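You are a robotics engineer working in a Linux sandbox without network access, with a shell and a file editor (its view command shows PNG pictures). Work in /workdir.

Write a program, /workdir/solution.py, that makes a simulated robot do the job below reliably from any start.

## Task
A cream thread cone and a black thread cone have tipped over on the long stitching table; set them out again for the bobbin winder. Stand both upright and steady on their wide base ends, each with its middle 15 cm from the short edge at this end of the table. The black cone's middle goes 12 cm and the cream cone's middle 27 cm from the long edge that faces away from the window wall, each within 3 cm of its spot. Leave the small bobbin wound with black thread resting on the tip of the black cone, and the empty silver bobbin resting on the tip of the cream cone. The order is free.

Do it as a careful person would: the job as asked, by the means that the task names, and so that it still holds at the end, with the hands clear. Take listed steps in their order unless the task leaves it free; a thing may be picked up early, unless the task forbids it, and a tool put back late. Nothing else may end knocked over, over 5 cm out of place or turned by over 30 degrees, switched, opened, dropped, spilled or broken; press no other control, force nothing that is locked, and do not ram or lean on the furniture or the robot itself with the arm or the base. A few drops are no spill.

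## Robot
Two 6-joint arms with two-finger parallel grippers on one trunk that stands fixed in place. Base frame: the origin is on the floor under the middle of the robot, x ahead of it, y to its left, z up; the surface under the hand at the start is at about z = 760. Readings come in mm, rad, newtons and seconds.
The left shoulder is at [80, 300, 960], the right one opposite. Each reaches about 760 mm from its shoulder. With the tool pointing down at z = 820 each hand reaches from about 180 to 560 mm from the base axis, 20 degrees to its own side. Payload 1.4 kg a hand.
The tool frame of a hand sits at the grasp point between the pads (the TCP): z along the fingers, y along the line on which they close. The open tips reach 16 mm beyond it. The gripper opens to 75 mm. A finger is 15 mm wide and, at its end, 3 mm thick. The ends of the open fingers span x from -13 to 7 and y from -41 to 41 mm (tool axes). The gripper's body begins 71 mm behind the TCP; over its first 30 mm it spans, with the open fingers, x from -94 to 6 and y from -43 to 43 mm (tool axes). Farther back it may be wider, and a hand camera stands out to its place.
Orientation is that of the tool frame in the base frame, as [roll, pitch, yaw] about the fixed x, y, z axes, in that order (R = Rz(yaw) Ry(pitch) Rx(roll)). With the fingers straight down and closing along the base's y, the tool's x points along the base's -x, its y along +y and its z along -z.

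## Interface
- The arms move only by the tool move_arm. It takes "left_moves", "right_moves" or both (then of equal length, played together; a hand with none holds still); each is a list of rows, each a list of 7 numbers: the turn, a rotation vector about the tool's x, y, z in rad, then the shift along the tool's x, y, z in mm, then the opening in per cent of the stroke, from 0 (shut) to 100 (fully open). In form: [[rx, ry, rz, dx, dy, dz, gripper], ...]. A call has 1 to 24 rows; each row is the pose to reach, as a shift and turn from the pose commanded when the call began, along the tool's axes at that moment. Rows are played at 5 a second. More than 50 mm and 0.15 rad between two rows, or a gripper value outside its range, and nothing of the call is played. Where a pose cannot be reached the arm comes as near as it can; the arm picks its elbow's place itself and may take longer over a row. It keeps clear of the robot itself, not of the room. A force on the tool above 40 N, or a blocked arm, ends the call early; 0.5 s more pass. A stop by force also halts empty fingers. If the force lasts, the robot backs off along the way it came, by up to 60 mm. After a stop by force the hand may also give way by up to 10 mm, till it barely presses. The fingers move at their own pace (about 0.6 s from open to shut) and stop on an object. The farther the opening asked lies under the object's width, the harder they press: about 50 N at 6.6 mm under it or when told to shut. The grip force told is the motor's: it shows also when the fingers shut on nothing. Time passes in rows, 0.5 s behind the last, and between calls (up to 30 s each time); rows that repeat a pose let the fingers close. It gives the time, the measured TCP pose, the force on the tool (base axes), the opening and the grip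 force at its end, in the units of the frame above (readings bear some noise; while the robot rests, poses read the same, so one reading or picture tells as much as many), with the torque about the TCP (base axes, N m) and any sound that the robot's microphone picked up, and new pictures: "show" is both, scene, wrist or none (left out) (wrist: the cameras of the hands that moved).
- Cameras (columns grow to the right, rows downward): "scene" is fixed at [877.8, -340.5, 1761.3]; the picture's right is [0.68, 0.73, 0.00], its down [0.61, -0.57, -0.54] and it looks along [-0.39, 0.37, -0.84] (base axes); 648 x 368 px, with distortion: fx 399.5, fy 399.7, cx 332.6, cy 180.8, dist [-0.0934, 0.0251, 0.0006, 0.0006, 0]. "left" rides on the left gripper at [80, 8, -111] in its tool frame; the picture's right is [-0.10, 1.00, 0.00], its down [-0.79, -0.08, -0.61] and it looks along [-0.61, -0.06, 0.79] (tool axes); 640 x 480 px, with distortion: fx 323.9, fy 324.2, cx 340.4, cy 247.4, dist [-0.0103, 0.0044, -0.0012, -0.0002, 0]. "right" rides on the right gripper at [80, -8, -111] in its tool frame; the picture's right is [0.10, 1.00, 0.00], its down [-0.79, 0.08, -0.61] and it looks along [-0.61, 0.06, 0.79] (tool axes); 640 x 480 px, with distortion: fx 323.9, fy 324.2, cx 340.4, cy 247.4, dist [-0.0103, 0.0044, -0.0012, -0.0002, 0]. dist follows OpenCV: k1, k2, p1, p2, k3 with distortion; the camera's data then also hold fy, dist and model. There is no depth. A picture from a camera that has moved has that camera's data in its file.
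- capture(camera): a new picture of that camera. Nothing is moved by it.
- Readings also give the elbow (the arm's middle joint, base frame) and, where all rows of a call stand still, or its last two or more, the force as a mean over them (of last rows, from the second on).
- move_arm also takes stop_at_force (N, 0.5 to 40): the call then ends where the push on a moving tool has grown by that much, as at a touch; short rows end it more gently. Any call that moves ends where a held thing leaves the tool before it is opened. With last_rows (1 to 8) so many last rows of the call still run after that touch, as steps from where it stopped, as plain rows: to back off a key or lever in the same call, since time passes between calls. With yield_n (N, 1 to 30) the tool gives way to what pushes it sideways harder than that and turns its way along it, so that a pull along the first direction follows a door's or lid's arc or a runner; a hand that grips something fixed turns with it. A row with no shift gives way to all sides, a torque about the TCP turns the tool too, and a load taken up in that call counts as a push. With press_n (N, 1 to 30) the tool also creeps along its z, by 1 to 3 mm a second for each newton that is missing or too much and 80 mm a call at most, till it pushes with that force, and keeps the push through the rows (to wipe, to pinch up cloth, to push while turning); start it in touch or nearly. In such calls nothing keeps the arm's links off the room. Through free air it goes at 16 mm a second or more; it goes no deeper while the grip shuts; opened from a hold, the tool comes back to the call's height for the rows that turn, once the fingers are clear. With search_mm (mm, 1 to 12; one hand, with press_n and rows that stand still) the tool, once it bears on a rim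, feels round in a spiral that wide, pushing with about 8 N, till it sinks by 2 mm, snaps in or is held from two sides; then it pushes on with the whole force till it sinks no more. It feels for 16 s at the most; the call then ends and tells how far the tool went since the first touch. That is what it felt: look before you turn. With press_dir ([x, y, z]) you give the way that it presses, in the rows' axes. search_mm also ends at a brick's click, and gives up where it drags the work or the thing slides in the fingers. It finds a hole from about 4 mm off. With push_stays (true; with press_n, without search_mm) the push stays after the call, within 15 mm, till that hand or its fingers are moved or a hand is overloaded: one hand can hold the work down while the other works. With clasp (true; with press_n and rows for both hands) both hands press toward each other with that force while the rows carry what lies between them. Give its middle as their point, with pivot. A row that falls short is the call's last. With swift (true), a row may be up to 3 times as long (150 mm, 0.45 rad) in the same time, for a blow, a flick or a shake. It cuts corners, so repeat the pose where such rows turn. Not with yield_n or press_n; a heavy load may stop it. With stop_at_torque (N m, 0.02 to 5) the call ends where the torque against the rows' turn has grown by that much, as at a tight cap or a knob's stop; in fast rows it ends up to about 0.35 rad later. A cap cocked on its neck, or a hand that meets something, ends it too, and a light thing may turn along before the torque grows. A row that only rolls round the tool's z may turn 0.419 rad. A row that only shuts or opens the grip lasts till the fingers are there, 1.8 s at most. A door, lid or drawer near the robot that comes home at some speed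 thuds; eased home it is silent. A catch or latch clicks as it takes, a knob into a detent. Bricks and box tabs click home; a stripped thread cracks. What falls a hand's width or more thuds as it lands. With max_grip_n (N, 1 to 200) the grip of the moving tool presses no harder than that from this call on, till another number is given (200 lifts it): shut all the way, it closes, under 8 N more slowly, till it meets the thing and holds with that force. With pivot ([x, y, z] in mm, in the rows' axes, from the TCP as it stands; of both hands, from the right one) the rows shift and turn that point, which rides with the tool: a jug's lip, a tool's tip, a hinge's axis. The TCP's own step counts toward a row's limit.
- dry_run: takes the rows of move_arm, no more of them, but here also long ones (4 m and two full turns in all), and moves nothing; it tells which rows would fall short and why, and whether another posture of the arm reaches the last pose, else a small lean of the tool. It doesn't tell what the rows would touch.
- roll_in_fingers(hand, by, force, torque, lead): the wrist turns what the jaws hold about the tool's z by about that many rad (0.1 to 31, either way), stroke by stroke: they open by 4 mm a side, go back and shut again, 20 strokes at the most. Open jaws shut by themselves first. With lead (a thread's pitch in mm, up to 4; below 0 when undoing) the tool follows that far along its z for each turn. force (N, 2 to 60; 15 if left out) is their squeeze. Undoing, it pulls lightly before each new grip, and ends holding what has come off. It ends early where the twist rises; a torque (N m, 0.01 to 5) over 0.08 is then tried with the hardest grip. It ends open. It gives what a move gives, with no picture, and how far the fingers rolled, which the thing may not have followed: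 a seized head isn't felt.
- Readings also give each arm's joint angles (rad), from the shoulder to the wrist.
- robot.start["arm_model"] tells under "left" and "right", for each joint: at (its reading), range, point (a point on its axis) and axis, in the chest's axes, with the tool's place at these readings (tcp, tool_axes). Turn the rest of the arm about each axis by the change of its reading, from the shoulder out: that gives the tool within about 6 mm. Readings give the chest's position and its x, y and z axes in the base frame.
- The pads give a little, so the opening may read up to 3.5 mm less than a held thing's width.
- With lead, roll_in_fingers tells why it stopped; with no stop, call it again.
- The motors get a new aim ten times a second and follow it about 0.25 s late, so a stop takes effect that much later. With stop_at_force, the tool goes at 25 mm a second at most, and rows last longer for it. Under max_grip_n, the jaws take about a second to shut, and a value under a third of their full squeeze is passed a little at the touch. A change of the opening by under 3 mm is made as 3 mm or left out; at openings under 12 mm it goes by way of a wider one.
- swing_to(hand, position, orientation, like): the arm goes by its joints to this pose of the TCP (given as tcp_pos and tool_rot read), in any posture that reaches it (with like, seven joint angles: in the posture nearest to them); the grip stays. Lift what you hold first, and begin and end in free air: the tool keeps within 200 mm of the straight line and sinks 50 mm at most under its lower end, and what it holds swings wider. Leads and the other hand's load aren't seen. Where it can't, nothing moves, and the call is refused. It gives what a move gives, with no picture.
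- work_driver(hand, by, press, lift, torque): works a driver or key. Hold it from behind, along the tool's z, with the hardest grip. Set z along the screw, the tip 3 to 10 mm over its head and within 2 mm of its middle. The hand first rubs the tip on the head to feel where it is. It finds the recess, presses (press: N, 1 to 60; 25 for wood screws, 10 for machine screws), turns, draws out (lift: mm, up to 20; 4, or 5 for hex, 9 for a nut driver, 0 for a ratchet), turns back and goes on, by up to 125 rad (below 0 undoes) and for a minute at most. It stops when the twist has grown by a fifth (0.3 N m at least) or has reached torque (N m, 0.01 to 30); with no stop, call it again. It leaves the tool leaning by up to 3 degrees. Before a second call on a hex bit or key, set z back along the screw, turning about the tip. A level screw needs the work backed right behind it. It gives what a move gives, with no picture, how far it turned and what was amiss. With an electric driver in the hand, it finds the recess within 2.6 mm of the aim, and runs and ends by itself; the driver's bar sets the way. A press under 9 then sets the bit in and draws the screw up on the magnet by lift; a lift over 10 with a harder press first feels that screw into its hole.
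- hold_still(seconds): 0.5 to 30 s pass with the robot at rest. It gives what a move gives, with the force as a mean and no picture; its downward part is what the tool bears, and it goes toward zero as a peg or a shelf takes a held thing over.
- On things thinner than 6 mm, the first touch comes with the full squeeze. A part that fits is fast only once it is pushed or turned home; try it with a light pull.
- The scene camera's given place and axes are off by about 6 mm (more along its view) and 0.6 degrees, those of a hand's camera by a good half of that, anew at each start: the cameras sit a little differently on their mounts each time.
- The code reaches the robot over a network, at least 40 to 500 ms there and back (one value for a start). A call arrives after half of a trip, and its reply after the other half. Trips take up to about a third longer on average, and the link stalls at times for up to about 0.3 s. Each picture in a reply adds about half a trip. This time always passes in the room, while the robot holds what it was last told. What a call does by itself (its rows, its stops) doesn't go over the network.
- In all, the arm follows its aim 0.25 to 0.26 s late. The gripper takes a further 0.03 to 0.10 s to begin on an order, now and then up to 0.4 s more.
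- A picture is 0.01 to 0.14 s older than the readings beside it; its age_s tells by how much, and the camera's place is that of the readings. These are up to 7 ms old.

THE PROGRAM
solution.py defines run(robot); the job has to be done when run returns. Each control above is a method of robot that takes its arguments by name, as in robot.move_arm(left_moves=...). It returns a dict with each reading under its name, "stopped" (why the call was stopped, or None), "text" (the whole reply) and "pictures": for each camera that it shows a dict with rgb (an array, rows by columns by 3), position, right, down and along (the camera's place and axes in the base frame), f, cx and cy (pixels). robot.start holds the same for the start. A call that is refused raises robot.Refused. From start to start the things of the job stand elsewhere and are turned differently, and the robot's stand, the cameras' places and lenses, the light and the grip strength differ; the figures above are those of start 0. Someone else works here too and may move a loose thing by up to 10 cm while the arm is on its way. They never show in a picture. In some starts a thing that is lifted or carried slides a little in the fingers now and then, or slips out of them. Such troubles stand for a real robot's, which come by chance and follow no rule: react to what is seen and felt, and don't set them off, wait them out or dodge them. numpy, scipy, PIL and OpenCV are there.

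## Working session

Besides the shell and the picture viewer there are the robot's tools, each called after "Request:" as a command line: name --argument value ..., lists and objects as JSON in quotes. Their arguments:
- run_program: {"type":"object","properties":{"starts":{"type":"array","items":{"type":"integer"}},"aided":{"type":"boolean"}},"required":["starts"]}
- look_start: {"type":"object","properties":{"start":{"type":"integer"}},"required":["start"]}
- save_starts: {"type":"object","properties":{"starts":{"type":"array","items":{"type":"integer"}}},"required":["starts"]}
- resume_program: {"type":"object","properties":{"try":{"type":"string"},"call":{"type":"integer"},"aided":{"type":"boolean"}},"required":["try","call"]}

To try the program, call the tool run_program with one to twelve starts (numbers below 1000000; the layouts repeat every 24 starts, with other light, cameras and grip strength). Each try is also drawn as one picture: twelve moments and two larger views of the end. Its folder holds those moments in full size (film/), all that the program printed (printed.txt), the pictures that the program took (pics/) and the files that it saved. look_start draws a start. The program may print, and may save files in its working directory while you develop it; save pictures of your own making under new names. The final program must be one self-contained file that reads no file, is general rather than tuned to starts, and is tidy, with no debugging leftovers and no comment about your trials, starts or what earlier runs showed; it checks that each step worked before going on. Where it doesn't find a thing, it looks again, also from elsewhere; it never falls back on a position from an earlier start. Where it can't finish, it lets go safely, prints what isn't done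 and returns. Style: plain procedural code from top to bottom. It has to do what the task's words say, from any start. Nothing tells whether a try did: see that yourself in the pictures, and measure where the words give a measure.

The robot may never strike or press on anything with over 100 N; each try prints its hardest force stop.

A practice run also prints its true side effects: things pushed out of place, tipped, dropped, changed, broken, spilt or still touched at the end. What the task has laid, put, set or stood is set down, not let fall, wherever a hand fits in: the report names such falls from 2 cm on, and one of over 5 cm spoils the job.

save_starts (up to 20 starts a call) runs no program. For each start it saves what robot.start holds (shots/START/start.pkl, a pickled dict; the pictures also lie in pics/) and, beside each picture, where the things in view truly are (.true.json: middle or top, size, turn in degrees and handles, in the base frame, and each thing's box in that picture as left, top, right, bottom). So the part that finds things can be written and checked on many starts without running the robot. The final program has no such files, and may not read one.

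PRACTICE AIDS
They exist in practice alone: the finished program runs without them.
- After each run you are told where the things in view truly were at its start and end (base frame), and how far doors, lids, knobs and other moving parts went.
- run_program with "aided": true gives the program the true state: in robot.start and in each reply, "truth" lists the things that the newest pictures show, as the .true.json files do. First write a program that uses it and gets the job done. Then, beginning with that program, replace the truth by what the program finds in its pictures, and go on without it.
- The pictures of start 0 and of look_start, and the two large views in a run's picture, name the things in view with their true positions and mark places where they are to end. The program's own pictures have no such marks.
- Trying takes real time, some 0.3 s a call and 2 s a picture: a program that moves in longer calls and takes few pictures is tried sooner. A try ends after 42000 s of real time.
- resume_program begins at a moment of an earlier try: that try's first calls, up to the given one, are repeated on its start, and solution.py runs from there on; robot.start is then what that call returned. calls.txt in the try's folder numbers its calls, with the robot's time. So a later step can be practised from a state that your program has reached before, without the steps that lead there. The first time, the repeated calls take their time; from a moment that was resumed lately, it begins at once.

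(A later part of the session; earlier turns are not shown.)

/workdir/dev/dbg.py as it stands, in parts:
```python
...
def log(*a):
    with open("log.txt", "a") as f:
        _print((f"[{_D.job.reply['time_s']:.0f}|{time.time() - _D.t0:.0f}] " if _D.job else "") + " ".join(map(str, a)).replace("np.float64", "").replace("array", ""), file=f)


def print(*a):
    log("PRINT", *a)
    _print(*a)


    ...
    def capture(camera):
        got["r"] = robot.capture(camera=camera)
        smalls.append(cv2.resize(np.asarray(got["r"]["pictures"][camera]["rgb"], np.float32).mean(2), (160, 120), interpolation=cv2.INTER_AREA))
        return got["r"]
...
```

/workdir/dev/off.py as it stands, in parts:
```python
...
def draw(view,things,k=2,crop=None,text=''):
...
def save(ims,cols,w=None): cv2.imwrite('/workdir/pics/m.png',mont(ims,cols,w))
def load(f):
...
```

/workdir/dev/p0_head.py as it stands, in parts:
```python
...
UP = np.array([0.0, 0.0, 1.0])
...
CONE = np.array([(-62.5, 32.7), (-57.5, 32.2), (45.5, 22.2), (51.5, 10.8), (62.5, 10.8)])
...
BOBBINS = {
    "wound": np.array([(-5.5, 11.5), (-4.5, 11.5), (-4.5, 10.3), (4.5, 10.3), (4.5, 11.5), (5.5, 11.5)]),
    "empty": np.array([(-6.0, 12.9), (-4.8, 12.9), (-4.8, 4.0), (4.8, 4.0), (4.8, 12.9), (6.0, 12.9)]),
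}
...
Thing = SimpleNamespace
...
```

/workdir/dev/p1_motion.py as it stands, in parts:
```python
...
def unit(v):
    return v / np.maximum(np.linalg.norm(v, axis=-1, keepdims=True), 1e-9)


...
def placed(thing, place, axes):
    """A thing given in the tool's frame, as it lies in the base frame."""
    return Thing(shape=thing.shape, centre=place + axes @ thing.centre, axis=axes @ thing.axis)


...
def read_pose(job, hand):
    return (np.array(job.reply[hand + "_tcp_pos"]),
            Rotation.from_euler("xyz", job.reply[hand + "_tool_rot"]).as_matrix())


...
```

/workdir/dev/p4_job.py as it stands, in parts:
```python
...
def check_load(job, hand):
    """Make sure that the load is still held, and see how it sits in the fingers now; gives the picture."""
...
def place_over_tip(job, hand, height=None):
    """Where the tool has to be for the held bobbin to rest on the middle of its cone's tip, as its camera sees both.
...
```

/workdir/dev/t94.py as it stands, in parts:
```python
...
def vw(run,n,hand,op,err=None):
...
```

```bash
cd /workdir && cat > solution.py <<'E'
def show(tag, r):
    print(tag, r.get("time_s"), [r.get("left_" + k) for k in ("tcp_pos", "tool_rot", "opening", "force", "grasp_force")])
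    for t in r.get("truth") or []:
        if "centre" in t and ("cone" in t["name"] or "bobbin" in t["name"]):
            print("   ", t["name"], t["centre"], t.get("tilt"))


def run(robot):
    show("start", robot.start)
    show("pic", robot.capture(camera="left"))
    show("held", robot.hold_still(seconds=1.0))
    show("pic", robot.capture(camera="left"))
E
cat dev/build.sh; sed -n 186,197p runs/046_start531/calls.txt
```

```text
#!/bin/bash
cd /workdir/dev
if [ "$1" = final ]; then cat p0_head.py p1_motion.py p2_vision.py p3_find.py p4_job.py > ../solution.py
else cat p0_head.py p1_motion.py p2_vision.py p3_find.py p4_job.py dbg.py > ../solution.py; fi
python3 -m py_compile ../solution.py && wc -l ../solution.py; rm -rf ../__pycache__
186 301.1 s move_arm
187 302.0 s move_arm
188 303.5 s move_arm
189 304.3 s move_arm
190 305.1 s move_arm
191 305.2 s capture
192 305.4 s capture
193 307.0 s move_arm
194 308.0 s move_arm
195 309.0 s move_arm
196 310.8 s move_arm
197 311.0 s capture
```

Request:
resume_program --try "046_start531" --call 194 --aided true

```text
start 531: the program ran to its end; ended at 310 s after 3 calls; force stops 0; side effects: bobbin is still touched; picture: runs/047_start531/film.png
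truly, at the start (base frame, mm): thread cone middle [633.0, -50.0, 787.0], turned -90.0 degrees; thread cone middle [634.0, 65.0, 787.0], turned -90.0 degrees; empty bobbin middle [519.0, -267.0, 766.0], turned -122.0 degrees; bobbin middle [280.0, 125.0, 765.0], turned -97.0 degrees; thread cone middle [744.0, -290.0, 822.0], turned 29.0 degrees; thread cone middle [824.0, -290.0, 822.0], turned 12.0 degrees
truly, at the end (base frame, mm): thread cone middle [391.0, -132.0, 822.0], turned -136.0 degrees; thread cone middle [393.0, 43.0, 822.0], turned -19.0 degrees; empty bobbin middle [393.0, -131.0, 891.0], turned -130.0 degrees; bobbin middle [391.0, 30.0, 890.0], turned 37.0 degrees
start 308.0 [[388.7, 25.4, 905.2], [3.115, 0.27, 3.065], 29.6, [-0.6, 1.2, -0.8], 0.1]
    thread cone [391.0, -132.0, 822.0] 0
    thread cone [393.0, 43.0, 822.0] 0
    empty bobbin [393.0, -131.0, 891.0] 0
    bobbin [391.0, 30.0, 890.0] 26
pic None [None, None, None, None, None]
    thread cone [391.0, -132.0, 822.0] 0
    thread cone [393.0, 43.0, 822.0] 0
    empty bobbin [393.0, -131.0, 891.0] 0
    bobbin [391.0, 30.0, 890.0] 26
held 309.8 [[388.7, 25.4, 905.2], [3.115, 0.27, 3.065], 29.6, [-1.3, -0.2, -0.4], 0.1]
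    thread cone [391.0, -132.0, 822.0] 0
    thread cone [393.0, 43.0, 822.0] 0
    empty bobbin [393.0, -131.0, 891.0] 0
    bobbin [391.0, 30.0, 890.0] 26
pic None [None, None, None, None, None]
    thread cone [391.0, -132.0, 822.0] 0
    thread cone [393.0, 43.0, 822.0] 0
    empty bobbin [393.0, -131.0, 891.0] 0
    bobbin [391.0, 30.0, 890.0] 26
```

Request:
resume_program --try "046_start531" --call 192 --aided true

```text
start 531: the program ran to its end; ended at 307 s after 3 calls; force stops 0; side effects: bobbin is still touched; picture: runs/048_start531/film.png
truly, at the start (base frame, mm): thread cone middle [633.0, -50.0, 787.0], turned -90.0 degrees; thread cone middle [634.0, 65.0, 787.0], turned -90.0 degrees; empty bobbin middle [519.0, -267.0, 766.0], turned -122.0 degrees; bobbin middle [280.0, 125.0, 765.0], turned -97.0 degrees; thread cone middle [744.0, -290.0, 822.0], turned 29.0 degrees; thread cone middle [824.0, -290.0, 822.0], turned 12.0 degrees
truly, at the end (base frame, mm): thread cone middle [391.0, -132.0, 822.0], turned -136.0 degrees; thread cone middle [393.0, 43.0, 822.0], turned -19.0 degrees; empty bobbin middle [393.0, -131.0, 891.0], turned -130.0 degrees; bobbin middle [390.0, 32.0, 892.0], turned 39.0 degrees
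start 305.4 [[388.8, 25.8, 905.1], [3.115, 0.27, 3.065], 22.4, [-0.6, 1.5, 0.0], 18.1]
    thread cone [391.0, -132.0, 822.0] 0
    thread cone [392.0, 32.0, 822.0] 0
    empty bobbin [393.0, -131.0, 891.0] 0
    bobbin [390.0, 32.0, 892.0] 6
pic None [None, None, None, None, None]
    thread cone [391.0, -132.0, 822.0] 0
    thread cone [392.0, 32.0, 822.0] 0
    empty bobbin [393.0, -131.0, 891.0] 0
    bobbin [390.0, 32.0, 892.0] 6
held 307.1 [[388.8, 25.8, 905.1], [3.115, 0.27, 3.065], 22.4, [0.0, -0.1, 0.5], 17.7]
    thread cone [391.0, -132.0, 822.0] 0
    thread cone [393.0, 43.0, 822.0] 0
    empty bobbin [393.0, -131.0, 891.0] 0
    bobbin [390.0, 32.0, 892.0] 6
pic None [None, None, None, None, None]
    thread cone [391.0, -132.0, 822.0] 0
    thread cone [393.0, 43.0, 822.0] 0
    empty bobbin [393.0, -131.0, 891.0] 0
    bobbin [390.0, 32.0, 892.0] 6
```

```bash
cd /workdir && ls runs/047_start531/pics runs/048_start531/pics | tail -20
```

```text
runs/047_start531/pics:
227_left.json
227_left.png
229_left.json
229_left.png

runs/048_start531/pics:
223_left.json
223_left.png
224_left.json
224_left.png
227_left.json
227_left.png
```

Request:
resume_program --try "046_start529" --call 117 --aided true

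```text
start 529: the program ran to its end; ended at 181 s after 3 calls; force stops 0; side effects: bobbin is still touched; picture: runs/049_start529/film.png
truly, at the start (base frame, mm): thread cone middle [633.0, 0.0, 787.0], turned -90.0 degrees; thread cone middle [634.0, 115.0, 787.0], turned -90.0 degrees; empty bobbin middle [658.0, -236.0, 766.0], turned -26.0 degrees; bobbin middle [583.0, 73.0, 765.0], turned 96.0 degrees
truly, at the end (base frame, mm): thread cone middle [401.0, -76.0, 822.0], turned -135.0 degrees; third stitching row table top top [2450.0, -100.0, 760.0], turned -180.0 degrees; thread cone middle [401.0, 74.0, 823.0], turned -19.0 degrees; empty bobbin middle [658.0, -236.0, 766.0], turned -26.0 degrees; bobbin middle [400.0, 73.0, 891.0], turned 77.0 degrees
start 179.2 [[397.3, 67.4, 905.7], [-3.07, 0.576, -3.037], 22.4, [1.1, -1.2, 7.0], 15.9]
    thread cone [401.0, -76.0, 822.0] 0
    thread cone [401.0, 74.0, 823.0] 1
    empty bobbin [658.0, -236.0, 766.0] 0
    bobbin [400.0, 73.0, 891.0] 1
pic None [None, None, None, None, None]
    thread cone [401.0, -76.0, 822.0] 0
    thread cone [401.0, 74.0, 823.0] 1
    empty bobbin [658.0, -236.0, 766.0] 0
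    bobbin [400.0, 73.0, 891.0] 1
held 180.8 [[397.5, 67.8, 905.6], [-3.07, 0.576, -3.042], 22.4, [0.5, 0.0, 6.8], 16.1]
    thread cone [401.0, -76.0, 822.0] 0
    thread cone [401.0, 74.0, 823.0] 1
    empty bobbin [658.0, -236.0, 766.0] 0
    bobbin [400.0, 73.0, 891.0] 1
pic None [None, None, None, None, None]
    thread cone [401.0, -76.0, 822.0] 0
    thread cone [401.0, 74.0, 823.0] 1
    empty bobbin [658.0, -236.0, 766.0] 0
    bobbin [400.0, 73.0, 891.0] 1
```

```bash
cd /workdir/dev && ./build.sh final && cat > t97.py <<'E'
from t94 import *
from multiprocessing import Pool
run,hand='046_start529','left'
def one(seed):
    rng=np.random.default_rng(seed);old=seed%2
    rng=np.random.default_rng(seed//2)
    err=np.array([-0.5,3.4,-0.7])+rng.normal(size=3)*[1,.5,1.5]
    cur={}
    off.look=lambda job,h:cur['v'];off.read_pose=lambda job,h:(cur['p'],cur['a'])
    keep=off.sight
    if old: off.sight=off.sight_old
    cone=Thing(shape=CONE,centre=np.array([401,68,824.])+rng.normal(size=3)*[6,6,5],axis=unit(UP+rng.normal(size=3)*.04))
    job=NS(reply={hand+'_opening':22.4},held='wound',load={hand:None},things={'black':cone},done=set(),last_seen={})
    out=[]
    for n in [124,127,129,135,141,149,155]:
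        cur['v'],cur['p'],cur['a']=vw(run,n,hand,22.4,err)
        if job.load[hand] is None: job.load[hand]=Thing(shape=BOBBINS['wound'],centre=np.array([4.,0,11])+rng.normal(size=3)*[2,0,2],axis=cur['a'].T@unit(UP+rng.normal(size=3)*.04))
        if n<128: off.check_load(job,hand);continue
        try: p=off.place_over_tip(job,hand,905.2 if n>135 else None)
        except Setback: out.append((n,'lost'));break
        out.append((n,(p-cur['p']).round().tolist(),job.load[hand].centre.round().tolist(),round(job.things['black'].score,2),job.things['black'].centre.round().tolist()))
    off.sight=keep
    return seed,old,out
if __name__=='__main__':
    for seed,old,out in Pool(2).imap(one,range(80)):
        odd=len(out)<5 or out[-1][1]=='lost' or abs(out[2][1][0]+1)>4 or abs(out[3][1][0]-12)>5 or abs(out[4][1][0]-16)>6
        if odd or seed<2: print(seed,'old' if old else 'new',*out[1:],sep='\n    ')
E
OMP_NUM_THREADS=1 OPENBLAS_NUM_THREADS=1 timeout 560 python3 t97.py 2>&1 | sed 's/np.float64//g' | head -120
```

```text
1745 ../solution.py
0
    new
    (135, [-2.0, 2.0, -8.0], [6.0, 0.0, 11.0], (0.53), [399.0, 64.0, 827.0])
    (141, [-1.0, 1.0, -2.0], [6.0, 0.0, 8.0], (0.43), [401.0, 64.0, 825.0])
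    (149, [12.0, -1.0, -1.0], [6.0, 0.0, 10.0], (0.48), [404.0, 65.0, 824.0])
    (155, [17.0, -1.0, -1.0], [6.0, 0.0, 11.0], (0.48), [404.0, 64.0, 824.0])
1
    old
    (135, [-2.0, 2.0, -8.0], [6.0, 0.0, 11.0], (0.53), [399.0, 64.0, 827.0])
    (141, [-1.0, 1.0, -2.0], [6.0, 0.0, 8.0], (0.43), [401.0, 64.0, 825.0])
    (149, [12.0, -1.0, -1.0], [6.0, 0.0, 10.0], (0.48), [404.0, 65.0, 824.0])
    (155, [17.0, -1.0, -1.0], [6.0, 0.0, 11.0], (0.48), [404.0, 64.0, 824.0])
12
    new
    (135, [-2.0, 2.0, -8.0], [7.0, 1.0, 6.0], (0.54), [395.0, 65.0, 831.0])
    (141, [-12.0, 3.0, -2.0], [4.0, -1.0, -0.0], (0.48), [398.0, 65.0, 829.0])
    (149, [-3.0, -2.0, -1.0], [-2.0, 1.0, 7.0], (0.48), [401.0, 66.0, 827.0])
    (155, [-0.0, -1.0, -1.0], [-2.0, 1.0, 6.0], (0.48), [399.0, 65.0, 828.0])
13
    old
    (135, [-2.0, 2.0, -8.0], [7.0, 1.0, 6.0], (0.54), [395.0, 65.0, 831.0])
    (141, [-12.0, 3.0, -2.0], [4.0, -1.0, -0.0], (0.48), [398.0, 65.0, 829.0])
    (149, [-3.0, -2.0, -1.0], [-2.0, 1.0, 7.0], (0.48), [401.0, 66.0, 827.0])
    (155, [-0.0, -1.0, -1.0], [-2.0, 1.0, 6.0], (0.48), [399.0, 65.0, 828.0])
16
    new
    (135, [-11.0, 2.0, -0.0], [1.0, -1.0, 19.0], (0.53), [399.0, 63.0, 831.0])
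    (141, [-11.0, -1.0, -2.0], [-4.0, 1.0, 10.0], (0.48), [401.0, 64.0, 829.0])
    (149, [-4.0, -2.0, -1.0], [-8.0, -1.0, 14.0], (0.44), [404.0, 65.0, 828.0])
    (155, [-0.0, -1.0, -1.0], [-5.0, -1.0, 9.0], (0.46), [404.0, 63.0, 828.0])
17
    old
    (135, [-11.0, 2.0, -0.0], [1.0, -1.0, 19.0], (0.53), [399.0, 63.0, 831.0])
    (141, [-11.0, -1.0, -2.0], [-4.0, 1.0, 10.0], (0.48), [401.0, 64.0, 829.0])
    (149, [-4.0, -2.0, -1.0], [-8.0, -1.0, 14.0], (0.44), [404.0, 65.0, 828.0])
    (155, [-0.0, -1.0, -1.0], [-5.0, -1.0, 9.0], (0.46), [404.0, 63.0, 828.0])
18
    new
    (135, [-3.0, 4.0, -13.0], [1.0, -2.0, 5.0], (0.5), [400.0, 64.0, 830.0])
    (141, [-12.0, 3.0, -2.0], [-0.0, -2.0, 6.0], (0.48), [400.0, 64.0, 829.0])
    (149, [-3.0, -1.0, -1.0], [2.0, 0.0, 0.0], (0.47), [403.0, 65.0, 828.0])
    (155, [-0.0, -1.0, -1.0], [-2.0, 0.0, 5.0], (0.46), [401.0, 64.0, 828.0])
19
    old
    (135, [-3.0, 4.0, -13.0], [1.0, -2.0, 5.0], (0.5), [400.0, 64.0, 830.0])
    (141, [-12.0, 3.0, -2.0], [-0.0, -2.0, 6.0], (0.48), [400.0, 64.0, 829.0])
    (149, [-3.0, -1.0, -1.0], [2.0, 0.0, 0.0], (0.47), [403.0, 65.0, 828.0])
    (155, [-0.0, -1.0, -1.0], [-2.0, 0.0, 5.0], (0.46), [401.0, 64.0, 828.0])
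20
    new
    (135, [0.0, 1.0, -9.0], [6.0, 0.0, 6.0], (0.53), [398.0, 64.0, 830.0])
    (141, [-11.0, 0.0, -2.0], [0.0, 0.0, 5.0], (0.48), [401.0, 64.0, 828.0])
    (149, [-3.0, -2.0, -1.0], [-4.0, 0.0, 9.0], (0.46), [404.0, 65.0, 827.0])
    (155, [-0.0, -1.0, -1.0], [-4.0, -0.0, 9.0], (0.46), [403.0, 64.0, 827.0])
21
    old
    (135, [0.0, 1.0, -9.0], [6.0, 0.0, 6.0], (0.53), [398.0, 64.0, 830.0])
    (141, [-11.0, 0.0, -2.0], [0.0, 0.0, 5.0], (0.48), [401.0, 64.0, 828.0])
    (149, [-3.0, -2.0, -1.0], [-4.0, 0.0, 9.0], (0.46), [404.0, 65.0, 827.0])
    (155, [-0.0, -1.0, -1.0], [-4.0, -0.0, 9.0], (0.46), [403.0, 64.0, 827.0])
42
    new
    (135, [-1.0, 2.0, -8.0], [6.0, 1.0, 7.0], (0.51), [398.0, 65.0, 830.0])
    (141, [-12.0, 3.0, -2.0], [3.0, -1.0, 2.0], (0.48), [399.0, 65.0, 828.0])
    (149, [-3.0, -2.0, -1.0], [-2.0, 1.0, 8.0], (0.48), [402.0, 66.0, 827.0])
    (155, [-0.0, -1.0, -1.0], [-2.0, 1.0, 7.0], (0.48), [400.0, 65.0, 827.0])
43
    old
    (135, [-1.0, 2.0, -8.0], [6.0, 1.0, 7.0], (0.51), [398.0, 65.0, 830.0])
    (141, [-12.0, 3.0, -2.0], [3.0, -1.0, 2.0], (0.48), [399.0, 65.0, 828.0])
    (149, [-3.0, -2.0, -1.0], [-2.0, 1.0, 8.0], (0.48), [402.0, 66.0, 827.0])
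    (155, [-0.0, -1.0, -1.0], [-2.0, 1.0, 7.0], (0.48), [400.0, 65.0, 827.0])
44
    new
    (135, [2.0, 1.0, -10.0], [7.0, 1.0, 4.0], (0.53), [398.0, 63.0, 831.0])
    (141, [-10.0, -1.0, -2.0], [1.0, 1.0, 4.0], (0.48), [401.0, 64.0, 828.0])
    (149, [-3.0, -3.0, -1.0], [-4.0, 1.0, 8.0], (0.45), [404.0, 65.0, 827.0])
    (155, [-0.0, -1.0, -1.0], [-4.0, -0.0, 8.0], (0.46), [403.0, 63.0, 828.0])
45
    old
    (135, [2.0, 1.0, -10.0], [7.0, 1.0, 4.0], (0.53), [398.0, 63.0, 831.0])
    (141, [-10.0, -1.0, -2.0], [1.0, 1.0, 4.0], (0.48), [401.0, 64.0, 828.0])
    (149, [-3.0, -3.0, -1.0], [-4.0, 1.0, 8.0], (0.45), [404.0, 65.0, 827.0])
    (155, [-0.0, -1.0, -1.0], [-4.0, -0.0, 8.0], (0.46), [403.0, 63.0, 828.0])
58
    new
    (135, [-2.0, 2.0, -8.0], [6.0, 0.0, 9.0], (0.54), [398.0, 64.0, 829.0])
    (141, [-12.0, 2.0, -2.0], [0.0, -1.0, 7.0], (0.48), [401.0, 64.0, 827.0])
    (149, [-4.0, -2.0, -1.0], [-4.0, 0.0, 12.0], (0.48), [404.0, 65.0, 825.0])
    (155, [-0.0, -1.0, -1.0], [-3.0, -0.0, 10.0], (0.49), [403.0, 64.0, 826.0])
59
    old
    (135, [-2.0, 2.0, -8.0], [6.0, 0.0, 9.0], (0.54), [398.0, 64.0, 829.0])
    (141, [-12.0, 2.0, -2.0], [0.0, -1.0, 7.0], (0.48), [401.0, 64.0, 827.0])
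    (149, [-4.0, -2.0, -1.0], [-4.0, 0.0, 12.0], (0.48), [404.0, 65.0, 825.0])
    (155, [-0.0, -1.0, -1.0], [-3.0, -0.0, 10.0], (0.49), [403.0, 64.0, 826.0])
```

```bash
cd /workdir/dev; cat > t98.py <<'E'
from t97 import *
_fit=off.fit;ims=[];LOG=[]
def fit2(view,guess,loose):
    r=_fit(view,guess,loose)
    if guess.shape is not CONE: LOG.append((view,guess,r,r.score))
    return r
off.fit=fit2
_cl=off.check_load
def cl(job,hand):
    LOG.clear();v=_cl(job,hand);p,a=off.read_pose(job,hand)
    print('   ',[(round(s,2),(a.T@(r.centre-p)).round().tolist(),(100*r.axis).round().tolist()[:2]) for _,g,r,s in LOG],'->',job.load[hand].centre)
    ims.append(draw(v,[placed(job.load[hand],p,a)],4,(338,215,90,90),''))
    return v
off.check_load=cl
for s in (0,12,16,58):
    print(s);one(s)
save(ims,7,1600)
E
python3 t98.py | sed 's/np.float64//g'
```

```text
0
    [((0.66), [5.0, -0.0, 13.0], [-4.0, 4.0])] -> [ 4.7 -0.2 13. ]
    [((0.57), [6.0, 0.0, 12.0], [-5.0, 9.0])] -> [ 5.6  0.2 11.7]
    [((0.57), [6.0, 0.0, 11.0], [-5.0, 9.0])] -> [ 5.7  0.1 11.5]
    [((0.58), [6.0, 0.0, 11.0], [-6.0, 10.0])] -> [ 6.   0.2 10.8]
    [((0.53), [6.0, 0.0, 8.0], [-6.0, 7.0])] -> [6.5 0.2 8.5]
    [((0.61), [6.0, 0.0, 10.0], [-3.0, 9.0])] -> [6.2 0.2 9.5]
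    [((0.64), [6.0, 0.0, 11.0], [-0.0, 6.0])] -> [ 5.8  0.3 10.9]
12
    [((0.63), [6.0, 1.0, 8.0], [-4.0, 4.0])] -> [5.9 1.  7.8]
    [((0.52), [7.0, 1.0, 7.0], [-5.0, 8.0])] -> [6.6 1.2 6.9]
    [((0.52), [7.0, 1.0, 7.0], [-5.0, 8.0])] -> [6.7 1.2 6.6]
    [((0.55), [7.0, 1.0, 6.0], [-7.0, 9.0])] -> [6.7 1.1 6.4]
    [((0.48), [8.0, 1.0, 2.0], [-6.0, 6.0]), ((0.27), [2.0, 6.0, 4.0], [42.0, 5.0]), ((0.63), [4.0, -1.0, -0.0], [36.0, 4.0])] -> [ 4.  -0.8 -0.1]
    [((0.63), [-2.0, 1.0, 7.0], [25.0, 6.0])] -> [-1.6  1.5  6.6]
    [((0.67), [-2.0, 1.0, 6.0], [23.0, 5.0])] -> [-1.5  0.8  6. ]
16
    [((0.61), [2.0, -1.0, 15.0], [13.0, 6.0])] -> [ 2.4 -0.7 14.5]
    [((0.49), [1.0, -1.0, 18.0], [16.0, 2.0]), ((0.48), [4.0, -0.0, 9.0], [-7.0, 4.0]), ((0.49), [2.0, -1.0, 12.0], [-10.0, 5.0])] -> [ 1.1 -0.7 17.5]
    [((0.49), [1.0, -1.0, 18.0], [17.0, 2.0]), ((0.49), [2.0, -1.0, 11.0], [-9.0, 5.0]), ((0.49), [1.0, -1.0, 12.0], [-9.0, 5.0])] -> [ 1.1 -0.6 17.8]
    [((0.51), [1.0, -1.0, 19.0], [21.0, 2.0])] -> [ 0.9 -0.7 18.8]
    [((0.47), [1.0, -1.0, 17.0], [15.0, -0.0]), ((0.57), [-4.0, 1.0, 10.0], [46.0, 3.0]), ((0.32), [-6.0, 2.0, 14.0], [47.0, 2.0])] -> [-3.8  0.9 10.4]
    [((0.33), [-6.0, 5.0, 13.0], [38.0, -2.0]), ((0.65), [-8.0, -1.0, 14.0], [23.0, 3.0]), ((0.63), [-6.0, 0.0, 10.0], [24.0, 5.0])] -> [-8.  -0.5 13.6]
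    [((0.61), [-5.0, -1.0, 9.0], [22.0, 3.0])] -> [-5.3 -0.6  9.2]
58
    [((0.61), [3.0, -0.0, 14.0], [-8.0, 1.0])] -> [ 2.7 -0.3 14.4]
    [((0.54), [5.0, 0.0, 11.0], [-6.0, 8.0])] -> [ 4.8  0.3 10.9]
    [((0.54), [5.0, 0.0, 10.0], [-5.0, 8.0])] -> [ 5.2  0.4 10.2]
    [((0.56), [6.0, 0.0, 9.0], [-6.0, 9.0])] -> [5.7 0.4 9.3]
    [((0.49), [6.0, 0.0, 7.0], [-6.0, 7.0]), ((0.46), [1.0, 0.0, 6.0], [37.0, 1.0]), ((0.54), [0.0, -1.0, 7.0], [37.0, 3.0])] -> [ 0.1 -0.8  7.4]
    [((0.61), [-4.0, 0.0, 12.0], [24.0, 4.0])] -> [-4.4  0.  12.3]
    [((0.65), [-3.0, -0.0, 10.0], [22.0, 4.0])] -> [-3.5 -0.2 10.3]
```

View /workdir/pics/m.png

```text
read_image /workdir/pics/m.png failed: ret.returncode=1, ret.stderr=b'convert: the picture is 11200x6400 pixels; each side may be at most 4096\n'
```

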